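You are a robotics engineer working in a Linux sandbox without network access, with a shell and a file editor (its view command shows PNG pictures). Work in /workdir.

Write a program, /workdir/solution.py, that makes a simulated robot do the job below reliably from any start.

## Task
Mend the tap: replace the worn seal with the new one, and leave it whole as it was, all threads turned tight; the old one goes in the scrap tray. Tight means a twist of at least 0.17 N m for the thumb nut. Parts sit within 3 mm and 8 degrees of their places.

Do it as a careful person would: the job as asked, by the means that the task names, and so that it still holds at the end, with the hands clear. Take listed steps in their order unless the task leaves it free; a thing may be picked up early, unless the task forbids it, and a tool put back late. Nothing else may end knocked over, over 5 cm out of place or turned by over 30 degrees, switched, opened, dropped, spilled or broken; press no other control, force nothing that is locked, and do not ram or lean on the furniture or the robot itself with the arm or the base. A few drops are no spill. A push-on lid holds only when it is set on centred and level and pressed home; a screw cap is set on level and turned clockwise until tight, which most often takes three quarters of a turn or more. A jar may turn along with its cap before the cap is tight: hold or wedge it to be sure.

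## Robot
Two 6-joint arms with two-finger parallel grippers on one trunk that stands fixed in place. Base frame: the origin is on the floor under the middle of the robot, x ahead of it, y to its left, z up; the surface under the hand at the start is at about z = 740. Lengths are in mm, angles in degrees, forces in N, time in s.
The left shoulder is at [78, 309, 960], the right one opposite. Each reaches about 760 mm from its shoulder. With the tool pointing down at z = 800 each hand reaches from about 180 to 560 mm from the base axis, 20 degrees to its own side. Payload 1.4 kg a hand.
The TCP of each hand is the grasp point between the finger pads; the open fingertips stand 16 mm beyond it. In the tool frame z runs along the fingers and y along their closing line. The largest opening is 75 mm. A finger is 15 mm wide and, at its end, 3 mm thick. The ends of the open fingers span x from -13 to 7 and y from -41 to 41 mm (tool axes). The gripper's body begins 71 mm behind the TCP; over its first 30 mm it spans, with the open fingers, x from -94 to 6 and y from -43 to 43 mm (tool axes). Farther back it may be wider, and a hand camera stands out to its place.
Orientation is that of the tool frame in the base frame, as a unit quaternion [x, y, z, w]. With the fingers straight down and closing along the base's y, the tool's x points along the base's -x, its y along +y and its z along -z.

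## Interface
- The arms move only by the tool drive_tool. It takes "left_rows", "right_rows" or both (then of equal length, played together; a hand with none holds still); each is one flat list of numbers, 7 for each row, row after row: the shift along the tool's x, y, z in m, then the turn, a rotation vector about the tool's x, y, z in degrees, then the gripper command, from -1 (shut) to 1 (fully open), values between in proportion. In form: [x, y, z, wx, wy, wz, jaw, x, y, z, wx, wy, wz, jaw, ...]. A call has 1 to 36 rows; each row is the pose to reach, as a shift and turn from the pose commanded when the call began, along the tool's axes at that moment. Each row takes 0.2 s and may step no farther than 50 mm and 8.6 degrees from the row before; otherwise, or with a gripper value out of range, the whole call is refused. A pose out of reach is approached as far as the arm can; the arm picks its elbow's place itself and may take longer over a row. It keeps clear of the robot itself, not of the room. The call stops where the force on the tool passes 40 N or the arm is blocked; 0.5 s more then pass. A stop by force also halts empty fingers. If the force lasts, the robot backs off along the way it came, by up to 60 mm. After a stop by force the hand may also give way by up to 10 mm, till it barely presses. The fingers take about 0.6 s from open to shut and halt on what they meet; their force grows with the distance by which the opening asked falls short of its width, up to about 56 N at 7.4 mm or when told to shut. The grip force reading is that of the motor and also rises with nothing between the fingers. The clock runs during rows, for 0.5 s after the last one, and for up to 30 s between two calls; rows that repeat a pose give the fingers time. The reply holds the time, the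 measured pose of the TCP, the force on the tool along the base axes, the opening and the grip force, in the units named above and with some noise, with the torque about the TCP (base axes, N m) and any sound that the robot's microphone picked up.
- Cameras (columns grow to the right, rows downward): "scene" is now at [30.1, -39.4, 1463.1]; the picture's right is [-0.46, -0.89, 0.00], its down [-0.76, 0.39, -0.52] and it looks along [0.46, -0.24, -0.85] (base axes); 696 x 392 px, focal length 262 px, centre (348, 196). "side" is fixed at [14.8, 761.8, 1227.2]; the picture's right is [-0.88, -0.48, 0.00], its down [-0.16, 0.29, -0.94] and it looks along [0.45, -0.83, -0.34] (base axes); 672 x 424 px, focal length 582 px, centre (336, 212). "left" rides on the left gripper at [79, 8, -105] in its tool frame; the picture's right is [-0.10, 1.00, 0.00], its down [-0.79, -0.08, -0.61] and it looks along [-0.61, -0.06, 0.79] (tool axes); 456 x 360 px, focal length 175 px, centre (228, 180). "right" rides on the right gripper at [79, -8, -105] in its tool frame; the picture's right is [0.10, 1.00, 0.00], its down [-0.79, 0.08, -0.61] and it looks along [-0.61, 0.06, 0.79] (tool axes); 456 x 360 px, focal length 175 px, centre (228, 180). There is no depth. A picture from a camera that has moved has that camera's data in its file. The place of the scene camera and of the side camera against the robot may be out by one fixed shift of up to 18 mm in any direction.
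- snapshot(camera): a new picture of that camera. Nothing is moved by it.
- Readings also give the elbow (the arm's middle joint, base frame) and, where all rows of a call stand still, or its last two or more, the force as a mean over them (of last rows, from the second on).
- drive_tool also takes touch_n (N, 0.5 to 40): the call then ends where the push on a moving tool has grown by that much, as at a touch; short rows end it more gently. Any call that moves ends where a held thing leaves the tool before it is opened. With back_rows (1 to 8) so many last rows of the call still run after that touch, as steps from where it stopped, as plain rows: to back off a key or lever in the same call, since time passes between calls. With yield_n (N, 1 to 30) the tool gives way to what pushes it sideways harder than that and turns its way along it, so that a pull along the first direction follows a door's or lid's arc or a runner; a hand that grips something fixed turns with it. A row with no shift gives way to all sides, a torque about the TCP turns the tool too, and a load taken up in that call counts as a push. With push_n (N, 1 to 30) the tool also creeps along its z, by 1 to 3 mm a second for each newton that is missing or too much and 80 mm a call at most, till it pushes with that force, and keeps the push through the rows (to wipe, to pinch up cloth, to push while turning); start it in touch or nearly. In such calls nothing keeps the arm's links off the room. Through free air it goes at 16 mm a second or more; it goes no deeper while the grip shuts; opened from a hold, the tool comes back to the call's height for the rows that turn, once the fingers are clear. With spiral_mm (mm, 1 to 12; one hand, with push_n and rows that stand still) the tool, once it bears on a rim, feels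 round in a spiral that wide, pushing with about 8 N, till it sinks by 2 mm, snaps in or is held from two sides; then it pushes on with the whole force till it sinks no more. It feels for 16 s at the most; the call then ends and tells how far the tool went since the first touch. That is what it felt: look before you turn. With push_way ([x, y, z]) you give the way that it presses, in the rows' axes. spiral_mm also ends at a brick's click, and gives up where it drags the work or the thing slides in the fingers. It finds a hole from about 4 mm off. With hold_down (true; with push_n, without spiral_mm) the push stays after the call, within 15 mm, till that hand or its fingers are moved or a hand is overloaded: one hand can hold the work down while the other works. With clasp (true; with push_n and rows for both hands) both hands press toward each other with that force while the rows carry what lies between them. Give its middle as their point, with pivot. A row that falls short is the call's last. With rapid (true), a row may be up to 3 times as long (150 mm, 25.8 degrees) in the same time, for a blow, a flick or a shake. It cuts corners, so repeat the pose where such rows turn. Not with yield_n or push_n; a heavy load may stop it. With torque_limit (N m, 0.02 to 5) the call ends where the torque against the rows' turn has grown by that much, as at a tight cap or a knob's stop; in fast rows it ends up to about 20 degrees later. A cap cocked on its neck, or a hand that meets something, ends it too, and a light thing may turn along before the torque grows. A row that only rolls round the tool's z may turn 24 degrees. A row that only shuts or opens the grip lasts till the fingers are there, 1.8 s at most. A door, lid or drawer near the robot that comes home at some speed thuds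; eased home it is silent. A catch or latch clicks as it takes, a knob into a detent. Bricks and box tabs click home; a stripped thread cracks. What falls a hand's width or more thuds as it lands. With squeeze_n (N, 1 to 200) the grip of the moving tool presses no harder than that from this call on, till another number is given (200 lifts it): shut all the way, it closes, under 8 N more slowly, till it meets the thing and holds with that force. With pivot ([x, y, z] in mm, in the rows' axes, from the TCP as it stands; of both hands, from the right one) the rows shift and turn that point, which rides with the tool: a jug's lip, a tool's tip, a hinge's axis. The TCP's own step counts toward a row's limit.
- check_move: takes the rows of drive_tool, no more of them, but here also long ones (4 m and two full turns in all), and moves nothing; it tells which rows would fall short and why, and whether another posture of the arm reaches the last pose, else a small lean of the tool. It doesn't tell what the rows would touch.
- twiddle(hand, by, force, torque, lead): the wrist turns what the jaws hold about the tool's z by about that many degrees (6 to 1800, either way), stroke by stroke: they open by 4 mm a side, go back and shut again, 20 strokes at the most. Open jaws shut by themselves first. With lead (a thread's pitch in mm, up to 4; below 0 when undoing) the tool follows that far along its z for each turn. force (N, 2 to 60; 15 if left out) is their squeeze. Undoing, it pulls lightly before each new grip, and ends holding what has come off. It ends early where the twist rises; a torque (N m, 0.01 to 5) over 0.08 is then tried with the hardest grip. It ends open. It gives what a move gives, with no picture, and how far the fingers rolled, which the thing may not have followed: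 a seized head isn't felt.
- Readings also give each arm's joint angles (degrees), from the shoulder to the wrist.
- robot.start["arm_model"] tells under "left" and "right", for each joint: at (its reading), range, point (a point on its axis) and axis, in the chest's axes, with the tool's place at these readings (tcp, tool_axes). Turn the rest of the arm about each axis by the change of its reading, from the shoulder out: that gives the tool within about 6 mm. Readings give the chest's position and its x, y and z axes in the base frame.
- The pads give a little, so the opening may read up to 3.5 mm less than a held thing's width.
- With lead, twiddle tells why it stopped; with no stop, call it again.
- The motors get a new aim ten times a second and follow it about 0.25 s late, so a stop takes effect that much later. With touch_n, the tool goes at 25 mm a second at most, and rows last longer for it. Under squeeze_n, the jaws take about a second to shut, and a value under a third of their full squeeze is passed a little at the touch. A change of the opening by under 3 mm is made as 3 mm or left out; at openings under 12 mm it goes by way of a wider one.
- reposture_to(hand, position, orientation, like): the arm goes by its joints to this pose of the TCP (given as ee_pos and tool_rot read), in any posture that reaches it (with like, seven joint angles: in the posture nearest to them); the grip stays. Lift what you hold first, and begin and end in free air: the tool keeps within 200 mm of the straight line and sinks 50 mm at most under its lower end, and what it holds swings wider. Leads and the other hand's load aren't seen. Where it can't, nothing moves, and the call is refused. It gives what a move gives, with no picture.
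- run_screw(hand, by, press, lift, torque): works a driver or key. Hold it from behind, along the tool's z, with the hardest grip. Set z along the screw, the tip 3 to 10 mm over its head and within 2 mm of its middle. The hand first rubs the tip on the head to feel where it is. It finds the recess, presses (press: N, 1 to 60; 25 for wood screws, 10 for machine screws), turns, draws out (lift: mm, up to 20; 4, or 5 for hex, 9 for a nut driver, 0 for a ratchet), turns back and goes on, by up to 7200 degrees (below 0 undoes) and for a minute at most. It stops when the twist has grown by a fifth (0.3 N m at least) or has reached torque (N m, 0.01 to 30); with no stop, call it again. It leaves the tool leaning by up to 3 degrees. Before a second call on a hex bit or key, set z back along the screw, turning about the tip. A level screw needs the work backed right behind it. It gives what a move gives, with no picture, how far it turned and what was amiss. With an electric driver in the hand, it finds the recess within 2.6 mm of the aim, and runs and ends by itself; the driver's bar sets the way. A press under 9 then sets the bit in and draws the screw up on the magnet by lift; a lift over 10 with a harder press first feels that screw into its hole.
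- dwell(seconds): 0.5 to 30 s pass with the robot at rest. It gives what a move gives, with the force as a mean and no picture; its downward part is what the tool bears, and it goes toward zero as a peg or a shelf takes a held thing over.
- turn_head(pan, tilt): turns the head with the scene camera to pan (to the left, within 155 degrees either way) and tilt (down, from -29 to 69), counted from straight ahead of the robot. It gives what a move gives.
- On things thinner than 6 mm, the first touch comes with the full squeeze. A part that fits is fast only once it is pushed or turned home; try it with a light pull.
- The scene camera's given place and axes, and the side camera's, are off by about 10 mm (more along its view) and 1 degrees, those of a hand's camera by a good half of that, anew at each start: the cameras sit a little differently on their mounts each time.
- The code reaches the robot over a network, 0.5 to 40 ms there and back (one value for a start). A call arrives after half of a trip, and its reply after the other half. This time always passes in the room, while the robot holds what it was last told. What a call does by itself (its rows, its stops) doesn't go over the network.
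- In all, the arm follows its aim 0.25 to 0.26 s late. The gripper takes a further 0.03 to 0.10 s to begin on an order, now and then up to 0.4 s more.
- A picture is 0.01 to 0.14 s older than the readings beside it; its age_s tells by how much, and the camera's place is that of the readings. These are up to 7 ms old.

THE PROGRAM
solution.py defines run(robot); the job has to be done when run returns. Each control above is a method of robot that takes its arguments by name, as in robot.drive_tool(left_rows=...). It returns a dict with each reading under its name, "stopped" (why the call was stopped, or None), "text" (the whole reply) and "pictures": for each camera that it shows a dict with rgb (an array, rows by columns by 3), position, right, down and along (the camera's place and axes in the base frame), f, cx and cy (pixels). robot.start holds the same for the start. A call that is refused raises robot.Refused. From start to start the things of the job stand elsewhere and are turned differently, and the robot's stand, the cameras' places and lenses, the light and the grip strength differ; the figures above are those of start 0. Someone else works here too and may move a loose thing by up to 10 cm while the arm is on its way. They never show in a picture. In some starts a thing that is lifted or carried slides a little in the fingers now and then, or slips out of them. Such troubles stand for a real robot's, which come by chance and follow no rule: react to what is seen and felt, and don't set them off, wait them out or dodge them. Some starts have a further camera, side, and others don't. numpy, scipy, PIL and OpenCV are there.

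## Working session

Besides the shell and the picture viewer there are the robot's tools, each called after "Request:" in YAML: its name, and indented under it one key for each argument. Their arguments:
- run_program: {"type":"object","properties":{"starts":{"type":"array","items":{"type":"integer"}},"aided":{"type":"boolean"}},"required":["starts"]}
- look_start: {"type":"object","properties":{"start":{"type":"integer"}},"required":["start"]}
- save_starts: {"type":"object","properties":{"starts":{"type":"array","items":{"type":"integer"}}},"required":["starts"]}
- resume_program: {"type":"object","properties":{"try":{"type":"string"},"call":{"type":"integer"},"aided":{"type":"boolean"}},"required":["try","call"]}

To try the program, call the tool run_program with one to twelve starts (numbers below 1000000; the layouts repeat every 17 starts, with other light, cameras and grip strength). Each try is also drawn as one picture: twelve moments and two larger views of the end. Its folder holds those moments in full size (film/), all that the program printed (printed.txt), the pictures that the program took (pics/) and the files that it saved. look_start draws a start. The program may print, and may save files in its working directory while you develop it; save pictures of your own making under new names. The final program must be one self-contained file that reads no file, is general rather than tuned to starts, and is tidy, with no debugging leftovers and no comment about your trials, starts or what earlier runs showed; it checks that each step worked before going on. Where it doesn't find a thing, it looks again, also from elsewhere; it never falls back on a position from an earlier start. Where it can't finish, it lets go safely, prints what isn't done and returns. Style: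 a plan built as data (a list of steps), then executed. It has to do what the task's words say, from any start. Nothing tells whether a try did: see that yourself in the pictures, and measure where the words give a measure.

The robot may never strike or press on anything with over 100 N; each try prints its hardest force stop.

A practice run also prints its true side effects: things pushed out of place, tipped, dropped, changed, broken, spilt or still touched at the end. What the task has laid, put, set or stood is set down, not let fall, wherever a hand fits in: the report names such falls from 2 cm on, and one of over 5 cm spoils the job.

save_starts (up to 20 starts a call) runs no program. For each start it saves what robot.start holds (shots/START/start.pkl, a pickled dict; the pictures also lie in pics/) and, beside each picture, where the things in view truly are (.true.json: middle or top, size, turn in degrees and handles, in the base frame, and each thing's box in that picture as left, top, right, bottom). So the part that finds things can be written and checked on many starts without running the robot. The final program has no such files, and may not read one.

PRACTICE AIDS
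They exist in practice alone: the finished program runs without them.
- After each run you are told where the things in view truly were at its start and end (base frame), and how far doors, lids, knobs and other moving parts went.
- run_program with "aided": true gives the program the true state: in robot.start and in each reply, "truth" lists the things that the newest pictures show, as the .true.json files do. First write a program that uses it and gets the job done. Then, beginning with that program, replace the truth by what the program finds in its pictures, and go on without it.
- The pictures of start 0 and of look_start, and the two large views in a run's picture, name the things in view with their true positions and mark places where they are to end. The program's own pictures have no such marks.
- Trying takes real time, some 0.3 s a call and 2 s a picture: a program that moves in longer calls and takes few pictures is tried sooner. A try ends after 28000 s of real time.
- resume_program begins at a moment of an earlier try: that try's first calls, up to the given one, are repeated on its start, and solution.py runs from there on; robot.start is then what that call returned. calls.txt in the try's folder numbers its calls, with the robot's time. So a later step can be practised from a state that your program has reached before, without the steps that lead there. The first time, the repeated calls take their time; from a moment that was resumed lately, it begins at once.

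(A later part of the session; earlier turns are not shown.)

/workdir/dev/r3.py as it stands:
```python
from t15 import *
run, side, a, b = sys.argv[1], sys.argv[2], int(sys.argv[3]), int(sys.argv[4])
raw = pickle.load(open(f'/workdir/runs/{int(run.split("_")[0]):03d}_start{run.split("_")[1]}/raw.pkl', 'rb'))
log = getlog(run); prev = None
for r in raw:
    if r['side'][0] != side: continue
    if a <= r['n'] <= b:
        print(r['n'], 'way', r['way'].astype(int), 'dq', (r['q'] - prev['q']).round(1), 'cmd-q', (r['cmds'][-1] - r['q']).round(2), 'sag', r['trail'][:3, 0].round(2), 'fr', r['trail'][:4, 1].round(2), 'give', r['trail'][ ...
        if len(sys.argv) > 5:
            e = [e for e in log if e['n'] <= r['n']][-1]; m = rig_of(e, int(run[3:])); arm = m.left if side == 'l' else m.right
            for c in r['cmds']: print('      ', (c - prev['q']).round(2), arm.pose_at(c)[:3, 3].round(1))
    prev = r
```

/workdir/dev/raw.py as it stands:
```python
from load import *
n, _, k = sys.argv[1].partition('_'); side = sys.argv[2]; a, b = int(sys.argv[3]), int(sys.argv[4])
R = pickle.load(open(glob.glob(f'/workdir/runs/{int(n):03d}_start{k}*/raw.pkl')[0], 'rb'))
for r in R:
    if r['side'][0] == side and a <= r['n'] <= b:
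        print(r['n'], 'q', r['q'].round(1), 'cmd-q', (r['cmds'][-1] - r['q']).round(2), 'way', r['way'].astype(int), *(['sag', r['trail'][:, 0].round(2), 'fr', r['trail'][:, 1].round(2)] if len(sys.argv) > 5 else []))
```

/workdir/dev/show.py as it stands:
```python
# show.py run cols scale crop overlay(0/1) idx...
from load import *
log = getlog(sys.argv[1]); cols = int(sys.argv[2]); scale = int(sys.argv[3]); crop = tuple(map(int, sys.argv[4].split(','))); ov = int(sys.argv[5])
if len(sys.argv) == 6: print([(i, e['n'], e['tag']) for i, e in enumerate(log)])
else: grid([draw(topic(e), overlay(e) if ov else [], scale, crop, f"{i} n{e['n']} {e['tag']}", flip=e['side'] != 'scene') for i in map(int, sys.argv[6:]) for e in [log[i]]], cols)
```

```bash
cd /workdir && sed -n '103,178p' runs/023_start59/printed.txt | cut -c1-175; sed -n '400,418p' runs/023_start59/printed.txt | cut -c1-170
```

```text
[100 213s]    back [ 0.   0.2  0.1 -0.  -0.1  0.1] 34.4 0.0 Tz 0.05 z 99.2 yaw -82
[101 216s]    stroke [ 2.5 -0.  -0.1 -0.6 -0.5  0.2] 23.2 57.8 Tz -0.08 z 99.2 yaw 8
[102 218s]    move l [  3.  47. 126.] miss [-0.   0.7 -1.1 -0.1  0.1  0.1] F [-0.5 -0.7 -4.6] load 0.4
[103 218s] look#15 l jump [-2.2 -0.1 -1.8] b1.00/48 s0.96/202 f0.91/175 r0.97/60 stand [0.3 1.1 0.1]
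[103 218s]    left nut [ -2.3  47.8 110.3] [0.1 0.2 0.6] moved [-0.   0.1 -0. ] score 0.13 true-est [ 1.3 -0.8  0.7] yaw 89 tilt 0
[103 218s]    left nut [ -1.1  47.8 112.2] [-0.2  1.8  0.6] moved [1.2 0.  1.9] score 0.92 true-est [-0.1 -0.8 -1.2] yaw 89 tilt 0
[104 219s]    move l [  0.  48. 129.] miss [-0.2  0.5 -2.1  0.1  0.2  0. ] F [ 1.  -0.2 -4.4] load 0.4
   STOPPED 105 stopped in row 9 (left hand): the held thing left the tool; the commanded pose is now the measured one
   TEXT 105 heard: thud
unscrew the left nut: the left hand was stopped: stopped in row 9 (left hand): the held thing left the tool; the commanded pose is now the measured one
[106 224s]    move l [-37. 148. 170.] miss [ 0.   0.2  1.  -0.1 -0.4  0. ] F [ 1.7 -0.3 -2.4] load 0.0
[108 228s]    move l [-37. 149.  77.] miss [-0.2  2.1  1.   0.1 -0.1 -0.1] F [-11.4   2.2  -0.7] load 0.0
[109 228s] look#16 l jump [1.3 1.7 3.2] b0.99/68 s0.98/256 f0.90/88 l0.00/0 r1.00/61 stand [0.3 0.3 0.1]
[109 228s]    left nut [ 0.2 46.3 93. ] [ 0.  -0.   0.1] moved [ 0. -0. -0.] score 0.0 true-est [ -0.2 -92.3   0. ] yaw 0 tilt 0
[109 228s]    left nut [  0.2  46.3 100. ] [ 0.  -0.   0.1] moved [ 0. -0. -0.] score 0.0 true-est [ -0.2 -92.3  -7. ] yaw 0 tilt 0
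[109 228s]    left nut [   5.5 -268.3    4.1] [0.  0.  1.9] moved [ 8.4 -2.2  0.1] score 0.5 true-est [ -5.5 222.3  88.9] yaw 0 tilt 0
[109 228s] SEARCH find left nut (array([-87.9, 130.8,   0. ]), 'lean', 0, 'to', 0) 0.71 true-est [ 0.9 -1.8  0. ] yaw 1 tilt 180
[110 233s]    move l [-88. 131.  77.] miss [ 2.5 -0.  -1.1 -0.1  0.1  0.2] F [ 7.6 -0.6 -2. ] load 0.0
[111 233s] look#17 l jump [-1.4 -1.8  0.7] b0.83/76 s0.99/246 f0.81/107 r0.00/0 stand [0.3 0.3 0.1]
[111 233s] SEARCH identify left nut (array([-89.5, 129.5,   0. ]), 'lean', 0, 'to', 0) 0.69 true-est [ 2.5 -0.5  0. ] yaw 1 tilt 180
[111 233s] SEARCH identify left nut (array([-84.6, 132.3,   4.2]), 'lean', 39, 'to', -149) 0.46 true-est [ 1.9 -0.8 -2.4] yaw 1 tilt 180
[111 233s] SEARCH identify left nut (array([-79.7, 128.9,  12.2]), 'lean', 90, 'to', 179) 0.6 true-est [ 0.7  0.  -4.2] yaw 1 tilt 180
[111 233s] SEARCH identify left nut (array([-87.4, 130.3,  16. ]), 'lean', 180, 'to', 0) 0.72 true-est [ 0.4 -1.3  0. ] yaw 1 tilt 180
[112 239s]    move l [-88. 131.  77.] miss [ 1.3 -0.3  0.6  0.1 -0.3 -0.2] F [ 8.4 -1.9 -1.3] load 0.0
[113 239s] look#18 l jump [2.  5.2 0.3] b1.00/42 s0.96/277 f1.00/36 r0.00/0 stand [0.4 0.3 0.1]
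[113 239s] SEARCH identify left nut (array([-88.7, 131.4,   0. ]), 'lean', 0, 'to', 0) 0.72 true-est [ 1.7 -2.4  0. ] yaw 1 tilt 180
[113 239s] SEARCH identify left nut (array([-84.4, 137.2,   4.2]), 'lean', 39, 'to', -141) 0.5 true-est [ 1.3 -5.1 -2.4] yaw 1 tilt 180
[113 239s] SEARCH identify left nut (array([-84.6, 120.2,  12.2]), 'lean', 90, 'to', 109) 0.61 true-est [ 0.3  1.3 -4.2] yaw 1 tilt 180
[113 239s] SEARCH identify left nut (array([-87.3, 129.7,  16. ]), 'lean', 180, 'to', 0) 0.74 true-est [ 0.3 -0.7  0. ] yaw 1 tilt 180
[114 246s]    move l [-88. 131.  77.] miss [-1.  -1.7  0.2 -0.  -0.1  0.2] F [-8.3  2.1  0.5] load 0.0
[115 246s] look#19 l jump [-1.2 -2.6  0. ] b0.65/94 s0.99/184 f1.00/28 r0.00/0 stand [0.3 0.3 0.1]
[115 246s] SEARCH identify left nut (array([-88.9, 130.6,   0. ]), 'lean', 0, 'to', 0) 0.67 true-est [ 1.9 -1.6  0. ] yaw 1 tilt 180
[115 246s] SEARCH identify left nut (array([-86.6, 125.1,   4.2]), 'lean', 39, 'to', 121) 0.58 true-est [ 2.2 -0.5 -2.4] yaw 1 tilt 180
[115 246s] SEARCH identify left nut (array([-79. , 124.2,  12.2]), 'lean', 90, 'to', 138) 0.64 true-est [-2.  -0.4 -4.2] yaw 1 tilt 180
[115 246s] SEARCH identify left nut (array([-86.4, 129.7,  16. ]), 'lean', 180, 'to', 0) 0.62 true-est [-0.6 -0.7  0. ] yaw 1 tilt 180
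[115 246s] FOUND left nut [-87.32 129.66  16.  ] lean 180 None true-est [ 0.3 -0.7  0. ] yaw 1 tilt 180
[115 246s] RECOVERED the left hand was stopped: stopped in row 9 (left hand): the held thing left the tool; the commanded pose is now the measured one
[115 246s] RIGHTING left nut 180 ('left', 'tilts', 38, 38, 'goal', array([-45.11, 216.91,  15.41]), 'lean', 104)
[116 258s]    move l [-87. 130.  79.] miss [-0.   0.9  0.7 -0.   0.   0.1] F [ 6.3 -1.6 -2.3] load 0.0
[117 258s] look#20 l jump [-2.  -0.8 -1.9] b0.99/90 s0.93/316 f0.89/141 r0.75/61 stand [ 0.2 -0.1  0.1]
[117 258s]    left nut [-86.9 129.4  16. ] [ -0.2 180.    0. ] moved [ 0.5 -0.2  0. ] score 0.79 true-est [-0.1 -0.4 -0. ] yaw 1 tilt 180
[118 260s]    move l [-87. 129.  30.] miss [-1.6  1.  -1.6  0.2  0.4  0.1] F [-0.4  2.3  2.7] load 0.0
[119 260s] look#21 l jump [ 0.9 -0.2 -0.9] b0.96/83 s0.64/291 b0.98/83 s0.66/291 b0.98/83 s0.65/294 f0.85/55 r0.00/1 stand [ 0.1 -0.2  0.1]
[119 260s]    left nut [-87.1 129.2  15.9] [ -0.3 180.   -0. ] moved [-0.2 -0.2 -0.1] score 0.95 true-est [ 0.1 -0.2  0.1] yaw 1 tilt 180
[120 262s]    move l [-87. 129.  17.] miss [-1.1  0.5 -0.3 -0.1  0.2  0.2] F [-1.2  1.7  3.5] load 0.0
[121 262s] look#22 l jump [ 0.5 -0.1 -0.5] b0.94/79 s0.59/253 b0.94/78 s0.58/253 b0.94/78 s0.63/253 f0.79/29 r0.00/0 stand [-0.  -0.3  0.1]
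[121 262s]    left nut [-87.  129.1  15.7] [ -0.3 180.   -0. ] moved [ 0.  -0.1 -0.2] score 0.95 true-est [ 0.  -0.1  0.3] yaw 1 tilt 180
[123 266s]    settle True 2 from [-2.5  1.3 -0.6] to [ 0.2 -0.3  1.  -0.5 -0.1  0.7]
[124 267s]    settle True 1 from [ 2.1 -1.   4.9] to [-0.1  0.2  0.2 -0.2  0.   0.3]
[126 269s]    grip 0 23.9 40.1 shift [ 0. -0.  0.]
[127 269s] look#23 l jump [ 0.4 -0.4 -0.2] b0.93/76 s0.54/290 b0.93/76 s0.53/287 b0.93/76 s0.57/279 f0.81/16 r0.00/0 stand [-0.2 -0.3  0.1]
[127 269s]    left nut [-86.5 128.9  15.7] [ -0.2 179.4   0. ] moved [ 0.1 -0.   0. ] score 0.87 true-est [-0.5  0.1  0.3] yaw 1 tilt 180
[128 272s]    move l [-87. 129.  33.] miss [ 2.6 -1.   2.  -0.3 -0.7 -0. ] F [-0.1 -0.2 -4.9] load 0.4
[129 273s]    move l [-87. 129.  37.] miss [ 1.1 -0.4  1.2 -0.1 -0.3  0. ] F [ 0.2  0.7 -4.8] load 0.4
[130 273s] look#24 l jump [ 0.6 -0.2  0.6] b0.96/80 s0.70/355 b0.96/80 s0.70/355 b0.96/80 s0.73/355 f0.81/104 r0.79/24 stand [-0.3 -0.5  0.1]
[130 273s]    left nut [-84.9 128.3  41.5] [ -0.2 179.   -0.2] moved [-0.   0.1 -0. ] score 0.95 true-est [-0.3 -0.3  0.5] yaw 1 tilt 180
[131 276s]    move l [-85. 128.  89.] miss [ 2.  -0.7  2.1 -0.2 -0.6 -0.1] F [ 0.1  0.1 -5.1] load 0.4
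[132 282s]    move l [-45. 219.  83.] miss [-0.2 -0.9 -0.1 -0.4 -0.2  0.1] F [-3.6  1.2  2.8] load 0.4
[133 282s] look#25 l jump [4.2 0.3 4.6] b0.99/69 s0.00/0 f0.00/0 r0.00/0 stand [-0.2 -0.2  0.1]
[133 282s]    left nut [-41.2 216.5  88. ] [-79.9 -80.6 -63.5] moved [-0.1  0.2  0. ] score 0.98 true-est [2.  0.7 0. ] yaw 270 tilt 104
[133 282s] SEARCH scan new seal (array([-107.9,  181.2,    0. ]), 'lean', 0, 'to', 0) 0.74 true-est [3.9 0.8 0. ] yaw 96 tilt 0
[134 285s]    move l [-45. 219.  35.] miss [ 2.6 -1.1  4.4 -0.2 -0.6 -0.1] F [-3.9  3.2  3.6] load 0.4
[135 285s] look#26 l jump [-0.2  0.9 -1.5] b1.00/69 s0.00/0 f0.00/0 r0.00/0 stand [-0.2 -0.   0.1]
[135 285s]    left nut [-42.7 216.8  38.4] [-80.2 -79.5 -62.9] moved [-0.   0.1  0. ] score 0.75 true-est [1.6 0.5 0.6] yaw 269 tilt 104
[135 285s]    left nut [-42.7 216.9  38.1] [-80.8 -80.  -62.5] moved [-0.1  0.3 -0.2] score 0.78 true-est [1.6 0.4 0.9] yaw 269 tilt 104
[135 285s]    left nut [-42.7 217.   37.6] [-81.2 -80.4 -62.2] moved [-0.1  0.3 -0.8] score 0.82 true-est [1.6 0.3 1.6] yaw 269 tilt 104
   TEXT 136 the left forearm leant on something, up to 7 N
[136 287s]    move l [-45. 219.  20.] miss [ 8.3 -2.5 14.  -0.9 -2.5  0.2] F [-5.2  4.4  6.9] load 0.4
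   TEXT 137 the left forearm leant on something, up to 11 N
[137 290s]    move l [-45. 219.  13.] miss [11.6 -3.8 19.1 -1.2 -3.1  0. ] F [-7.3  4.   8.3] load 0.0
   TEXT 138 the left forearm leant on something, up to 10 N
[139 292s]    grip 42 41.9 0.0 shift [ 0.4 -0.1  0.8]
[140 294s]    move l [-33. 215.  60.] miss [-0.8  0.3 -5.3  0.3  0.8  0. ] F [ 1.9 -1.1 -2.9] load 0.0
[141 295s]    move l [-34. 216.  85.] miss [-0.1  0.  -2.2  0.2  0.4 -0. ] F [ 0.7  0.5 -3. ] load 0.0
[142 301s]    move l [-34. 213.  77.] miss [ 0.8  0.3  0.9  0.2 -0.3  0.1] F [-1.4 -0.5  2.5] load 0.0
[143 301s] look#27 l jump [-4.6 -1.2 -2.1] b1.00/67 s0.95/259 f0.93/74 l0.23/69 r0.00/0 stand [-0.1 -0.3  0.1]
[315 628s] PLAN worn seal ('right', 'yaw', 32, 'tilt', 20, 'goal', array([  -2.92, -266.19,    4.  ]), -21, 'hand yaw', 11)
[315 628s] PLAN worn seal ('right', 'yaw', 24, 'tilt', 20, 'goal', array([  -2.92, -266.19,    4.  ]), -13, 'hand yaw', 11)
[315 628s] PLAN worn seal ('right', 'yaw', 25, 'tilt', 20, 'goal', array([  -2.92, -266.19,    4.  ]), -14, 'hand yaw', 11)
[315 628s] PLAN worn seal ('left', 'yaw', -58, 'tilt', 20, 'goal', array([ -90., -105.,    0.]), 15, 'hand yaw', -43)
[316 633s]    move l [-19. 264.  81.] miss [-0.9 -0.   0.1 -0.   0.2  0. ] F [-0.2  0.3 -4. ] load 0.0
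[317 637s]    move l [-0.  0. 86.] miss [-2.5 -0.9 -2.6  0.2  0.3 -0.3] F [-13.2   4.5  -0.6] load 0.0
[318 637s] look#65 l jump [ 1.6  2.1 -0.5] b1.00/89 s0.91/424 stand [ 0.2 -0.5  0.2]
[318 637s]    worn seal [ 0.2 -0.5 45.9] [-0.  -0.   0.2] moved [ 0.   0.  -0.1] score 0.8 true-est [-0.2  0.5  0.1] yaw 0 tilt 0
[319 639s]    move l [-0.  0. 72.] miss [ 0.6  0.  -0.1  0.1 -0.2 -0.1] F [-0.2 -0.8  3.1] load 0.0
[320 639s] look#66 l jump [-0.6  0.6 -1.2] b1.00/89 s0.92/412 stand [ 0.1 -0.4  0.2]
[320 639s]    worn seal [ 0.1 -0.4 45.8] [ 0.  -0.   0.2] moved [-0.1 -0.  -0.1] score 0.82 true-est [-0.1  0.4  0.2] yaw 0 tilt 0
[321 640s]    move l [-0.  0. 65.] miss [-1.1  0.6 -2.3  0.2  0.2  0.1] F [-5.1  1.1  1.4] load 0.0
[322 640s] look#67 l jump [-0.1 -0.  -0.4] b1.00/87 s0.91/387 stand [ 0.1 -0.4  0.2]
[322 640s]    worn seal [-0.  -0.5 45.9] [ 0.  -0.   0.2] moved [-0.1 -0.1  0.1] score 0.86 true-est [0.  0.5 0.1] yaw 0 tilt 0
[323 642s]    settle True 1 from [-2.1  1.2 -2.7] to [0.  0.1 0.1 0.1 0.2 0.2]
[326 645s]    settle False 3 from [ 1.  -0.4  4. ] to [-1.9  1.1 -2.8  0.1  0.1  0.2]
[328 647s]    grip 0 41.9 41.6 shift [ 0.8 -0.1  0.1]
scrap the worn seal: the fingers missed the worn seal
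[330 649s]    grip 53.9 53.9 0.0 shift [-0.  0. -0.]
```

```bash
cd /workdir && sed -n '178,215p' runs/023_start59/printed.txt | cut -c1-165; cd dev; python3 show.py 23_59 3 1 0,0,456,360 0 20 22 24 25 26 27; cp ../pics/m.png ../pics/m1.png;  python3 show.py 23_60 2 2 0,0,456,360 0 29 30 32 33; ls ../runs/023_start59/film
```

```text
[143 301s] look#27 l jump [-4.6 -1.2 -2.1] b1.00/67 s0.95/259 f0.93/74 l0.23/69 r0.00/0 stand [-0.1 -0.3  0.1]
[143 301s]    left nut [-0.1 45.8 91.3] [-0.   0.   0.1] moved [ 0.1  0.1 -1.7] score 0.43 true-est [  0.1 -91.8   1.7] yaw 0 tilt 0
[143 301s]    left nut [ -0.3  45.6 101.4] [ 0.  -0.   0.1] moved [-0.1 -0.1  1.4] score 0.19 true-est [  0.3 -91.6  -8.4] yaw 0 tilt 0
[143 301s]    left nut [  -2.9 -266.2    4. ] [-0.  -0.   1.9] moved [ 0. -0. -0.] score 0.0 true-est [  2.9 220.2  89. ] yaw 0 tilt 0
[143 301s] SEARCH find left nut (array([-35.4, 202.5,   0. ]), 'lean', 0, 'to', 0) 0.97 true-est [ 0.4 -1.5  0. ] yaw 215 tilt 0
[144 305s]    move l [-35. 202.  77.] miss [-0.1 -0.7 -1.   0.   0.1  0.1] F [ 9.9 -1.4 -0.7] load 0.0
[145 305s] look#28 l jump [ 1.  -2.1 -0.2] b0.70/67 s0.91/119 f0.00/0 r0.00/0 stand [-0.  -0.1  0.2]
[145 305s] SEARCH identify left nut (array([-35.2, 203.1,   0. ]), 'lean', 0, 'to', 0) 0.95 true-est [ 0.2 -2.1  0. ] yaw 215 tilt 0
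[145 305s] SEARCH identify left nut (array([-27.4, 207.6,   4.2]), 'lean', 39, 'to', -149) 0.6 true-est [-3.2 -4.  -2.4] yaw 215 tilt 0
[145 305s] SEARCH identify left nut (array([-45. , 197.4,  12.2]), 'lean', 90, 'to', 29) 0.58 true-est [ 3.1 -0.3 -4.2] yaw 215 tilt 0
[145 305s] SEARCH identify left nut (array([-33.1, 204.9,  16. ]), 'lean', 180, 'to', 0) 0.55 true-est [-1.9 -3.9  0. ] yaw 215 tilt 0
[146 311s]    move l [-35. 202.  77.] miss [ 1.7  1.1  0.3 -0.2 -0.2  0. ] F [10.5 -1.2 -0.7] load 0.0
[147 311s] look#29 l jump [1.3 4.3 0.8] b0.97/120 s0.83/118 f0.00/0 r0.00/0 stand [-0.  -0.3  0.1]
[147 311s] SEARCH identify left nut (array([-35.5, 201. ,   0. ]), 'lean', 0, 'to', 0) 0.88 true-est [0.5 0.  0. ] yaw 215 tilt 0
[147 311s] SEARCH identify left nut (array([-28.3, 194.3,   4.2]), 'lean', 39, 'to', 139) 0.63 true-est [-2.9  3.5 -2.4] yaw 215 tilt 0
[147 311s] SEARCH identify left nut (array([-43.4, 209.7,  12.2]), 'lean', 90, 'to', -48) 0.49 true-est [ 3.2 -2.7 -4.2] yaw 215 tilt 0
[147 311s] SEARCH identify left nut (array([-35.4, 200.6,  16. ]), 'lean', 180, 'to', 0) 0.44 true-est [0.4 0.4 0. ] yaw 215 tilt 0
[148 317s]    move l [-35. 202.  77.] miss [-3.1 -0.7 -0.9  0.1  0.6 -0.1] F [-9.5 -0.3  0.1] load 0.0
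[149 317s] look#30 l jump [-0.1 -2.1  0.3] b1.00/69 s0.95/282 f0.89/115 r0.00/0 stand [ 0.1 -0.5  0.1]
[149 317s] SEARCH identify left nut (array([-34.6, 202.3,   0. ]), 'lean', 0, 'to', 0) 0.95 true-est [-0.4 -1.3  0. ] yaw 215 tilt 0
[149 317s] SEARCH identify left nut (array([-26. , 200.8,   4.2]), 'lean', 39, 'to', 170) 0.55 true-est [-4.  -0.6 -2.4] yaw 215 tilt 0
[149 317s] SEARCH identify left nut (array([-45.7, 205.9,  12.2]), 'lean', 90, 'to', -18) 0.58 true-est [ 3.1 -2.4 -4.2] yaw 215 tilt 0
[149 317s] SEARCH identify left nut (array([-31.6, 202.1,  16. ]), 'lean', 180, 'to', 0) 0.48 true-est [-3.4 -1.1  0. ] yaw 215 tilt 0
[149 317s] FOUND left nut [-34.58 202.3    0.  ] lean 0 None true-est [-0.4 -1.3  0. ] yaw 215 tilt 0
[149 317s] PLAN left nut ('left', 'yaw', -6, 'tilt', 20, 'goal', array([-45., 150.,   0.]), -7, 'hand yaw', -13)
[150 322s]    move l [-35. 202.  78.] miss [-0.3 -0.1  1.5  0.1 -0.  -0.1] F [ 8.  -1.9 -1.1] load 0.0
[151 322s] look#31 l jump [-1.1  0.1  0.2] b1.00/59 s0.94/288 f0.92/140 r1.00/17 stand [ 0.2 -0.7  0.1]
[151 322s]    left nut [-34.9 201.8   0.1] [ 0. -0.  0.] moved [-0.3 -0.5  0.1] score 0.97 true-est [-0.1 -0.8 -0.1] yaw 215 tilt 0
[152 324s]    move l [-35. 202.  30.] miss [-2.4  1.3 -2.   0.3  0.4  0.1] F [-2.2 -0.9  2.7] load 0.0
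[153 324s] look#32 l jump [-0.3  0.5 -0.8] b1.00/49 s0.85/213 f0.87/52 r0.00/0 stand [ 0.2 -0.9  0.1]
[153 324s]    left nut [-35.  201.7   0.2] [-0. -0. -0.] moved [-0.2 -0.1  0.1] score 0.95 true-est [ 0.  -0.7 -0.2] yaw 215 tilt 0
[154 325s]    settle True 1 from [-2.5  1.9 -2.9] to [-1.1  1.6 -1.1  0.1 -0.1  0.1]
[155 327s]    move l [-35. 202.  17.] miss [-1.6  0.4 -1.1 -0.2  0.1 -0. ] F [-1.1  0.1  3.1] load 0.0
[156 327s] look#33 l jump [ 0.3  0.1 -0.5] b1.00/46 s0.89/199 f0.91/32 r0.00/0 stand [ 0.2 -1.   0.1]
[156 327s]    left nut [-35.4 201.7   0.2] [-0. -0. -0.] moved [-0.4  0.   0.1] score 0.95 true-est [ 0.4 -0.7 -0.2] yaw 215 tilt 0
[157 328s]    settle True 1 from [-2.7  0.7 -1.6] to [-0.2  0.5 -1.1 -0.2  0.   0. ]
[160 331s]    settle False 3 from [1.7 0.3 2.9] to [-0.2  0.3 -1.  -0.3 -0.   0.2]
[162 334s]    grip 0 23.6 40.1 shift [-0. -0.  0.]
00_0s.png
01_34s.png
02_71s.png
03_110s.png
04_158s.png
05_224s.png
06_321s.png
07_450s.png
08_624s.png
09_731s.png
10_855s.png
11_957s.png
```

View /workdir/pics/m1.png

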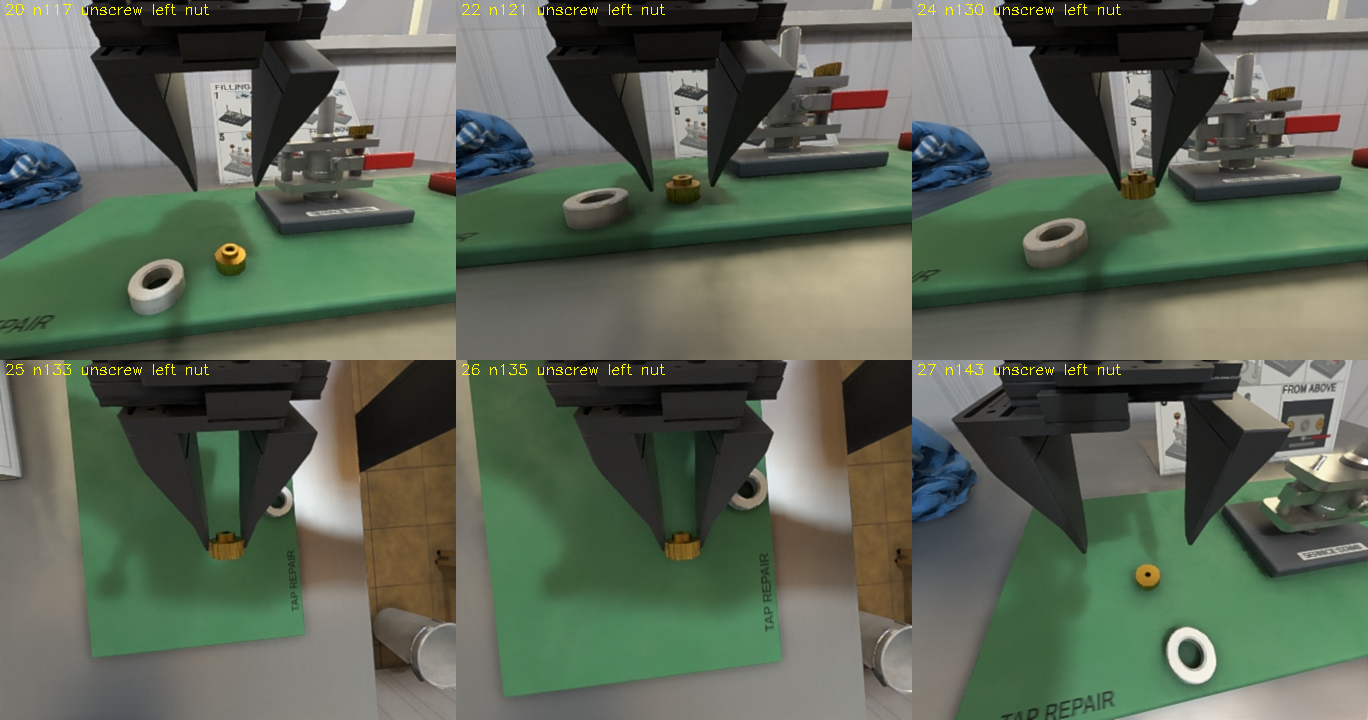

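View /workdir/pics/m.png

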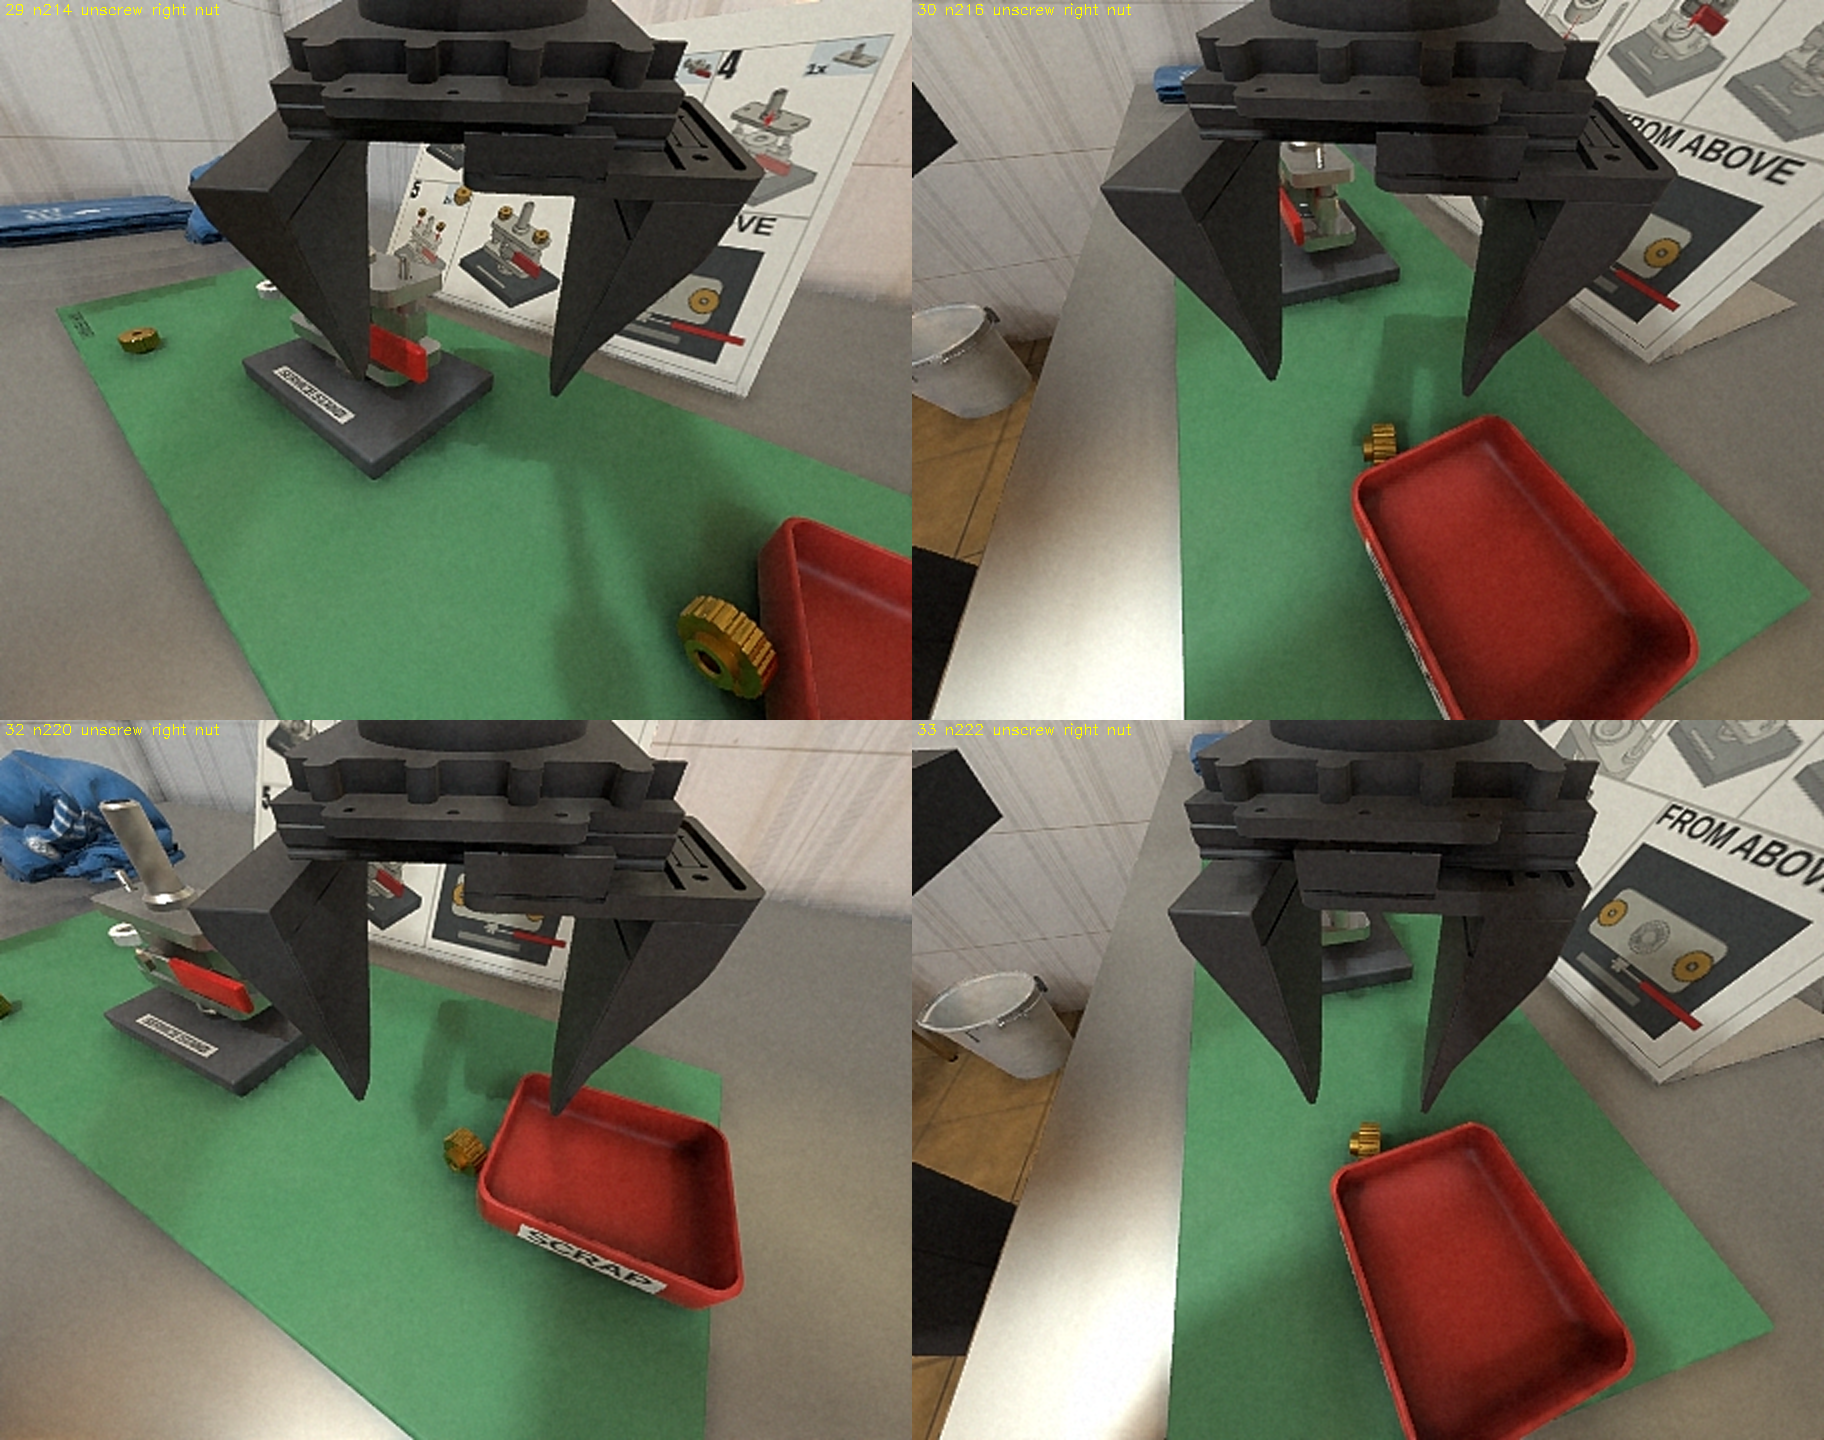

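```bash
cd /workdir; cd dev && cat > t26.py <<'E'
from load import *
rows = []
for d in sorted(glob.glob('/workdir/runs/023_start*')):
    raw = pickle.load(open(d + '/raw.pkl', 'rb'))
    for side in ('left', 'right'):
        R = [r for r in raw if r['side'] == side]
        rr = []
        for a, b in zip(R, R[1:]):
            dq = b['q'] - a['q']
            if b['way'][2] * dq[2] > 0.5 and b['load'] == 0 and b['opening'] > 30 and abs(b['way'][2]) == 1:
                rr.append((b['q'][2], b['way'][2], (b['cmds'][-1] - b['q'])[2], len(b['cmds']), abs(dq[2])))
        rr = np.array(rr)
        if len(rr) < 10: continue
        good = rr[:, 0] > 60
        if good.sum() < 6: continue
        c = np.linalg.lstsq(np.c_[np.ones(good.sum()), rr[good, 1]], rr[good, 2], rcond=None)[0]
        res = rr[:, 2] - c[0] - c[1] * rr[:, 1]
        rows += list(np.c_[rr, res]); print(d[-2:], side, c.round(2), len(rr), 'q3 min', rr[:, 0].min().round())
rows = np.array(rows)
for lo, hi in ((20, 35), (35, 40), (40, 45), (45, 50), (50, 55), (55, 60), (60, 70), (70, 85), (85, 150)):
    s = (rows[:, 0] >= lo) & (rows[:, 0] < hi)
    print(lo, hi, s.sum(), 'mean %.2f std %.2f' % (rows[s, 5].mean(), rows[s, 5].std()), 'along way %.2f' % (rows[s, 5] * rows[s, 1]).mean())
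E
python3 t26.py; python3 r3.py 23_61 l 250 265 | cut -c1-200;  python3 raw.py 23_61 l 255 256; python3 raw.py 23_55 r 160 161; python3 raw.py 23_55 r 238 238; python3 r3.py 23_58 r 189 198 | cut -c1-200; python3 raw.py 23_58 r 195 195
```

```text
51 left [-0.57  0.68] 35 q3 min 44.0
51 right [-0.21  0.81] 89 q3 min 50.0
52 left [-0.17  0.86] 72 q3 min 70.0
52 right [-0.33  0.72] 62 q3 min 38.0
53 left [-0.21  0.84] 60 q3 min 47.0
53 right [-0.24  0.82] 58 q3 min 52.0
54 left [-0.42  0.72] 42 q3 min 62.0
54 right [-0.14  0.81] 101 q3 min 41.0
55 left [-0.23  0.74] 31 q3 min 81.0
58 left [-0.29  0.91] 35 q3 min 76.0
58 right [-0.16  0.83] 101 q3 min 67.0
59 left [-0.15  0.78] 76 q3 min 37.0
59 right [0.29 0.76] 82 q3 min 41.0
60 left [-0.15  1.  ] 32 q3 min 73.0
61 left [-0.07  0.79] 44 q3 min 44.0
62 left [-0.2   0.83] 43 q3 min 82.0
62 right [-0.09  0.77] 123 q3 min 60.0
66 left [-0.14  0.89] 42 q3 min 65.0
66 right [-0.3   0.77] 88 q3 min 45.0
67 left [-0.19  0.89] 40 q3 min 94.0
67 right [-0.32  0.76] 118 q3 min 44.0
20 35 0 mean nan std nan along way nan
35 40 2 mean -0.01 std 0.91 along way 0.01
40 45 9 mean 0.13 std 0.87 along way -0.62
45 50 48 mean -0.08 std 0.48 along way 0.02
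50 55 40 mean -0.21 std 0.57 along way -0.02
55 60 43 mean 0.13 std 0.41 along way -0.05
60 70 203 mean -0.02 std 0.34 along way 0.03
70 85 342 mean -0.00 std 0.26 along way 0.03
85 150 686 mean 0.01 std 0.24 along way -0.02
250 way [ 0 -1 -1  1  0  0] dq [ 0.  -2.  -8.2  9.6 -0.   0. ] cmd-q [ 0.12 -1.7  -0.88  0.7   0.04  0.03] sag [ 0.12 -0.73  0.27] fr [0.41 1.27 0.68 0.69] give 0.6 p [ 58.4 163.  127.7]
251 way [ 1 -1  1 -1 -1 -1] dq [ 18.2   4.3  -5.1   9.6 -11.1 -42.4] cmd-q [ 0.33 -1.55  0.26 -1.18 -0.71 -0.63] sag [ 0.12 -0.54  0.13] fr [0.41 1.27 0.69 0.71] give 0.7 p [ -8.3  -0.1 112.7]
253 way [ 1 -1  1 -1 -1  1] dq [ 0.1 -0.6  3.8 -4.6 -0.2  0.9] cmd-q [ 0.39 -1.43  0.19 -0.28 -0.75  0.51] sag [-0.03 -0.41 -0.14] fr [0.41 1.26 0.67 0.72] give 0.7 p [ -3.1  -0.5 100.3]
255 way [ 1  1  1 -1 -1 -1] dq [ 0.1  0.6  4.3 -4.9 -0.   0. ] cmd-q [ 0.31  1.25  0.81 -0.65 -0.72 -0.82] sag [-0.03 -0.41 -0.26] fr [0.41 1.26 0.67 0.7 ] give 0.7 p [-3.1 -1.3 77. ]
257 way [ 0  1  0  0  0 -1] dq [ 0.   0.2  0.2 -0.  -0.  -0.2] cmd-q [-0.03  1.12  0.1  -0.24  0.01 -0.77] sag [-0.03 -0.41 -0.26] fr [0.41 1.26 0.67 0.7 ] give 0.7 p [-3.4 -0.2 75.4]
258 way [0 1 0 0 0 1] dq [ 0.   0.3 -0.1  0.   0.1  0.5] cmd-q [-0.03  1.12 -0.14 -0.13 -0.06  0.62] sag [-0.03 -0.34 -0.26] fr [0.41 1.28 0.67 0.7 ] give 0.7 p [-3.7  0.1 73.3]
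259 way [0 0 0 0 0 1] dq [ 0.   0.  -0.1  0.   0.   0.3] cmd-q [-0.03 -0.32 -0.2  -0.16  0.02  1.07] sag [-0.03 -0.32 -0.26] fr [0.41 1.28 0.67 0.7 ] give 0.7 p [-3.8 -0.  73.6]
260 way [0 1 0 0 0 1] dq [ 0.   0.  -0.1 -0.   0.   0. ] cmd-q [-0.03  1.25 -0.21 -0.11  0.01  0.97] sag [-0.03 -0.32 -0.26] fr [0.41 1.28 0.67 0.7 ] give 0.7 p [-3.5 -0.2 73.8]
261 way [ 0  0  1  0 -1 -1] dq [ 0.   0.  -0.1  0.1  0.  -0.7] cmd-q [-0.03 -0.34  0.83 -0.21 -0.85 -0.56] sag [-0.03 -0.32 -0.26] fr [0.41 1.28 0.67 0.7 ] give 0.7 p [-3.1 -0.1 73.9]
262 way [ 0  0  1  0 -1  0] dq [0.  0.  0.2 0.  0.  0. ] cmd-q [-0.03 -0.33  1.04 -0.16 -1.04  0.16] sag [-0.03 -0.32  0.  ] fr [0.41 1.28 0.67 0.7 ] give 0.7 p [-4.   0.4 73.1]
263 way [ 0  0  1 -1 -1  0] dq [ 0.   0.1  0.6 -0.4 -0.4 -0. ] cmd-q [-0.03 -0.39  1.35 -1.22 -0.73  0.16] sag [-0.03 -0.32  0.23] fr [0.41 1.28 0.67 0.7 ] give 0.7 p [-5.8  0.  69.8]
264 way [ 0  0  1  0  1 -1] dq [ 0.   0.   0.   0.   0.  -0.5] cmd-q [-0.03 -0.32  1.3  -0.23  0.78 -0.66] sag [-0.03 -0.32  0.4 ] fr [0.41 1.28 0.67 0.71] give 0.7 p [-5.6  0.1 69.6]
265 way [0 0 1 0 1 0] dq [ 0.   0.1  0.9  0.1  0.1 -0. ] cmd-q [-0.03 -0.41  0.7  -0.32  0.92  0.12] sag [-0.03 -0.32  0.5 ] fr [0.41 1.28 0.67 0.71] give 0.7 p [-10.    2.6  64.6]
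255 q [ 27.   55.5  54.1  56.9  70.3 -60.9] cmd-q [ 0.31  1.25  0.81 -0.65 -0.72 -0.82] way [ 1  1  1 -1 -1 -1]
160 q [ 44.6  56.2  47.2  56.5 109.4  44.8] cmd-q [-0.07 -0.16 -2.51  0.47  0.08 -0.48] way [ 0  0 -1  0  0 -1]
161 q [ 44.6  56.1  45.5  57.  109.4  45.6] cmd-q [-0.07 -0.12 -1.92  0.81  0.08  0.7 ] way [ 0  0 -1  1  0  1]
238 q [ 38.6  56.6  42.2  60.1  70.4 -45.8] cmd-q [-0.48  0.24  1.04 -0.61 -0.46 -0.49] way [-1  1 -1  1 -1 -1]
189 way [-1 -1  1 -1 -1  1] dq [-0.4 -0.4  4.  -3.9 -0.6  0.5] cmd-q [-0.65 -1.51  0.48 -0.57 -0.63  0.43] sag [-0.09 -0.22 -0.11] fr [0.55 1.42 0.88 0.73] give 1.1 p [ -1.1  -0.2 156.5]
191 way [-1  1  1 -1 -1 -1] dq [-0.2  1.   5.  -6.1 -0.1 -0.2] cmd-q [-0.59  1.47  0.49 -0.66 -0.53 -0.57] sag [-0.1  -0.16 -0.23] fr [0.55 1.41 0.85 0.72] give 1.1 p [ -0.7  -0.8 128. ]
193 way [ 0  1  0 -1  0  1] dq [ 0.   0.3 -0.  -0.1 -0.   0.1] cmd-q [-0.1   1.29 -0.29 -0.83 -0.15  0.7 ] sag [-0.1  -0.16 -0.23] fr [0.55 1.41 0.85 0.72] give 1.1 p [ -0.4  -1.  126.6]
194 way [ 0  0  0 -1  0  1] dq [ 0.   0.   0.  -0.   0.   0.6] cmd-q [-0.1  -0.15 -0.23 -0.91 -0.1   0.46] sag [-0.1  -0.15 -0.23] fr [0.55 1.41 0.85 0.72] give 1.1 p [ -0.7  -0.7 126.6]
195 way [ 0  0  0 -1  0 -1] dq [ 0.   0.  -0.  -0.4  0.  -0.5] cmd-q [-0.1  -0.15 -0.21 -0.86 -0.1  -0.46] sag [-0.1  -0.15 -0.23] fr [0.55 1.41 0.85 0.73] give 1.1 p [  0.9   0.2 127. ]
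196 way [0 1 0 0 0 0] dq [ 0.   1.   0.  -0.1  0.   0. ] cmd-q [-0.1   0.78 -0.26  0.02 -0.1  -0.02] sag [-0.1  -0.15 -0.23] fr [0.55 1.41 0.85 0.73] give 1.1 p [ -0.1  -0.6 119.2]
197 way [ 0 -1  0  0  0  1] dq [ 0.  -0.  -0.1  0.   0.   0.1] cmd-q [-0.1  -2.15 -0.17 -0.11 -0.1   0.65] sag [-0.1  -0.26 -0.23] fr [0.55 1.39 0.85 0.73] give 1.1 p [  0.   -0.4 119.6]
198 way [ 0 -1  0  1  0  0] dq [ 0.  -1.  -0.1  0.1  0.   0. ] cmd-q [-0.1  -1.76 -0.12  0.75 -0.1  -0.03] sag [-0.1  -0.61 -0.23] fr [0.55 1.4  0.85 0.73] give 1.1 p [  1.1   0.5 127.4]
195 q [ 40.   33.9  81.5  40.7  84.1 -12.3] cmd-q [-0.1  -0.15 -0.21 -0.86 -0.1  -0.46] way [ 0  0  0 -1  0 -1]/workdir/dev/t26.py:22: RuntimeWarning: Mean of empty slice.
  print(lo, hi, s.sum(), 'mean %.2f std %.2f' % (rows[s, 5].mean(), rows[s, 5].std()), 'along way %.2f' % (rows[s, 5] * rows[s, 1]).mean())
numpy/_core/_methods.py:144: RuntimeWarning: invalid value encountered in scalar divide
  ret = ret.dtype.type(ret / rcount)
numpy/_core/_methods.py:222: RuntimeWarning: Degrees of freedom <= 0 for slice
  ret = _var(a, axis=axis, dtype=dtype, out=out, ddof=ddof,
numpy/_core/_methods.py:180: RuntimeWarning: invalid value encountered in divide
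  arrmean = um.true_divide(arrmean, div, out=arrmean,
numpy/_core/_methods.py:214: RuntimeWarning: invalid value encountered in scalar divide
  ret = ret.dtype.type(ret / rcount)
```

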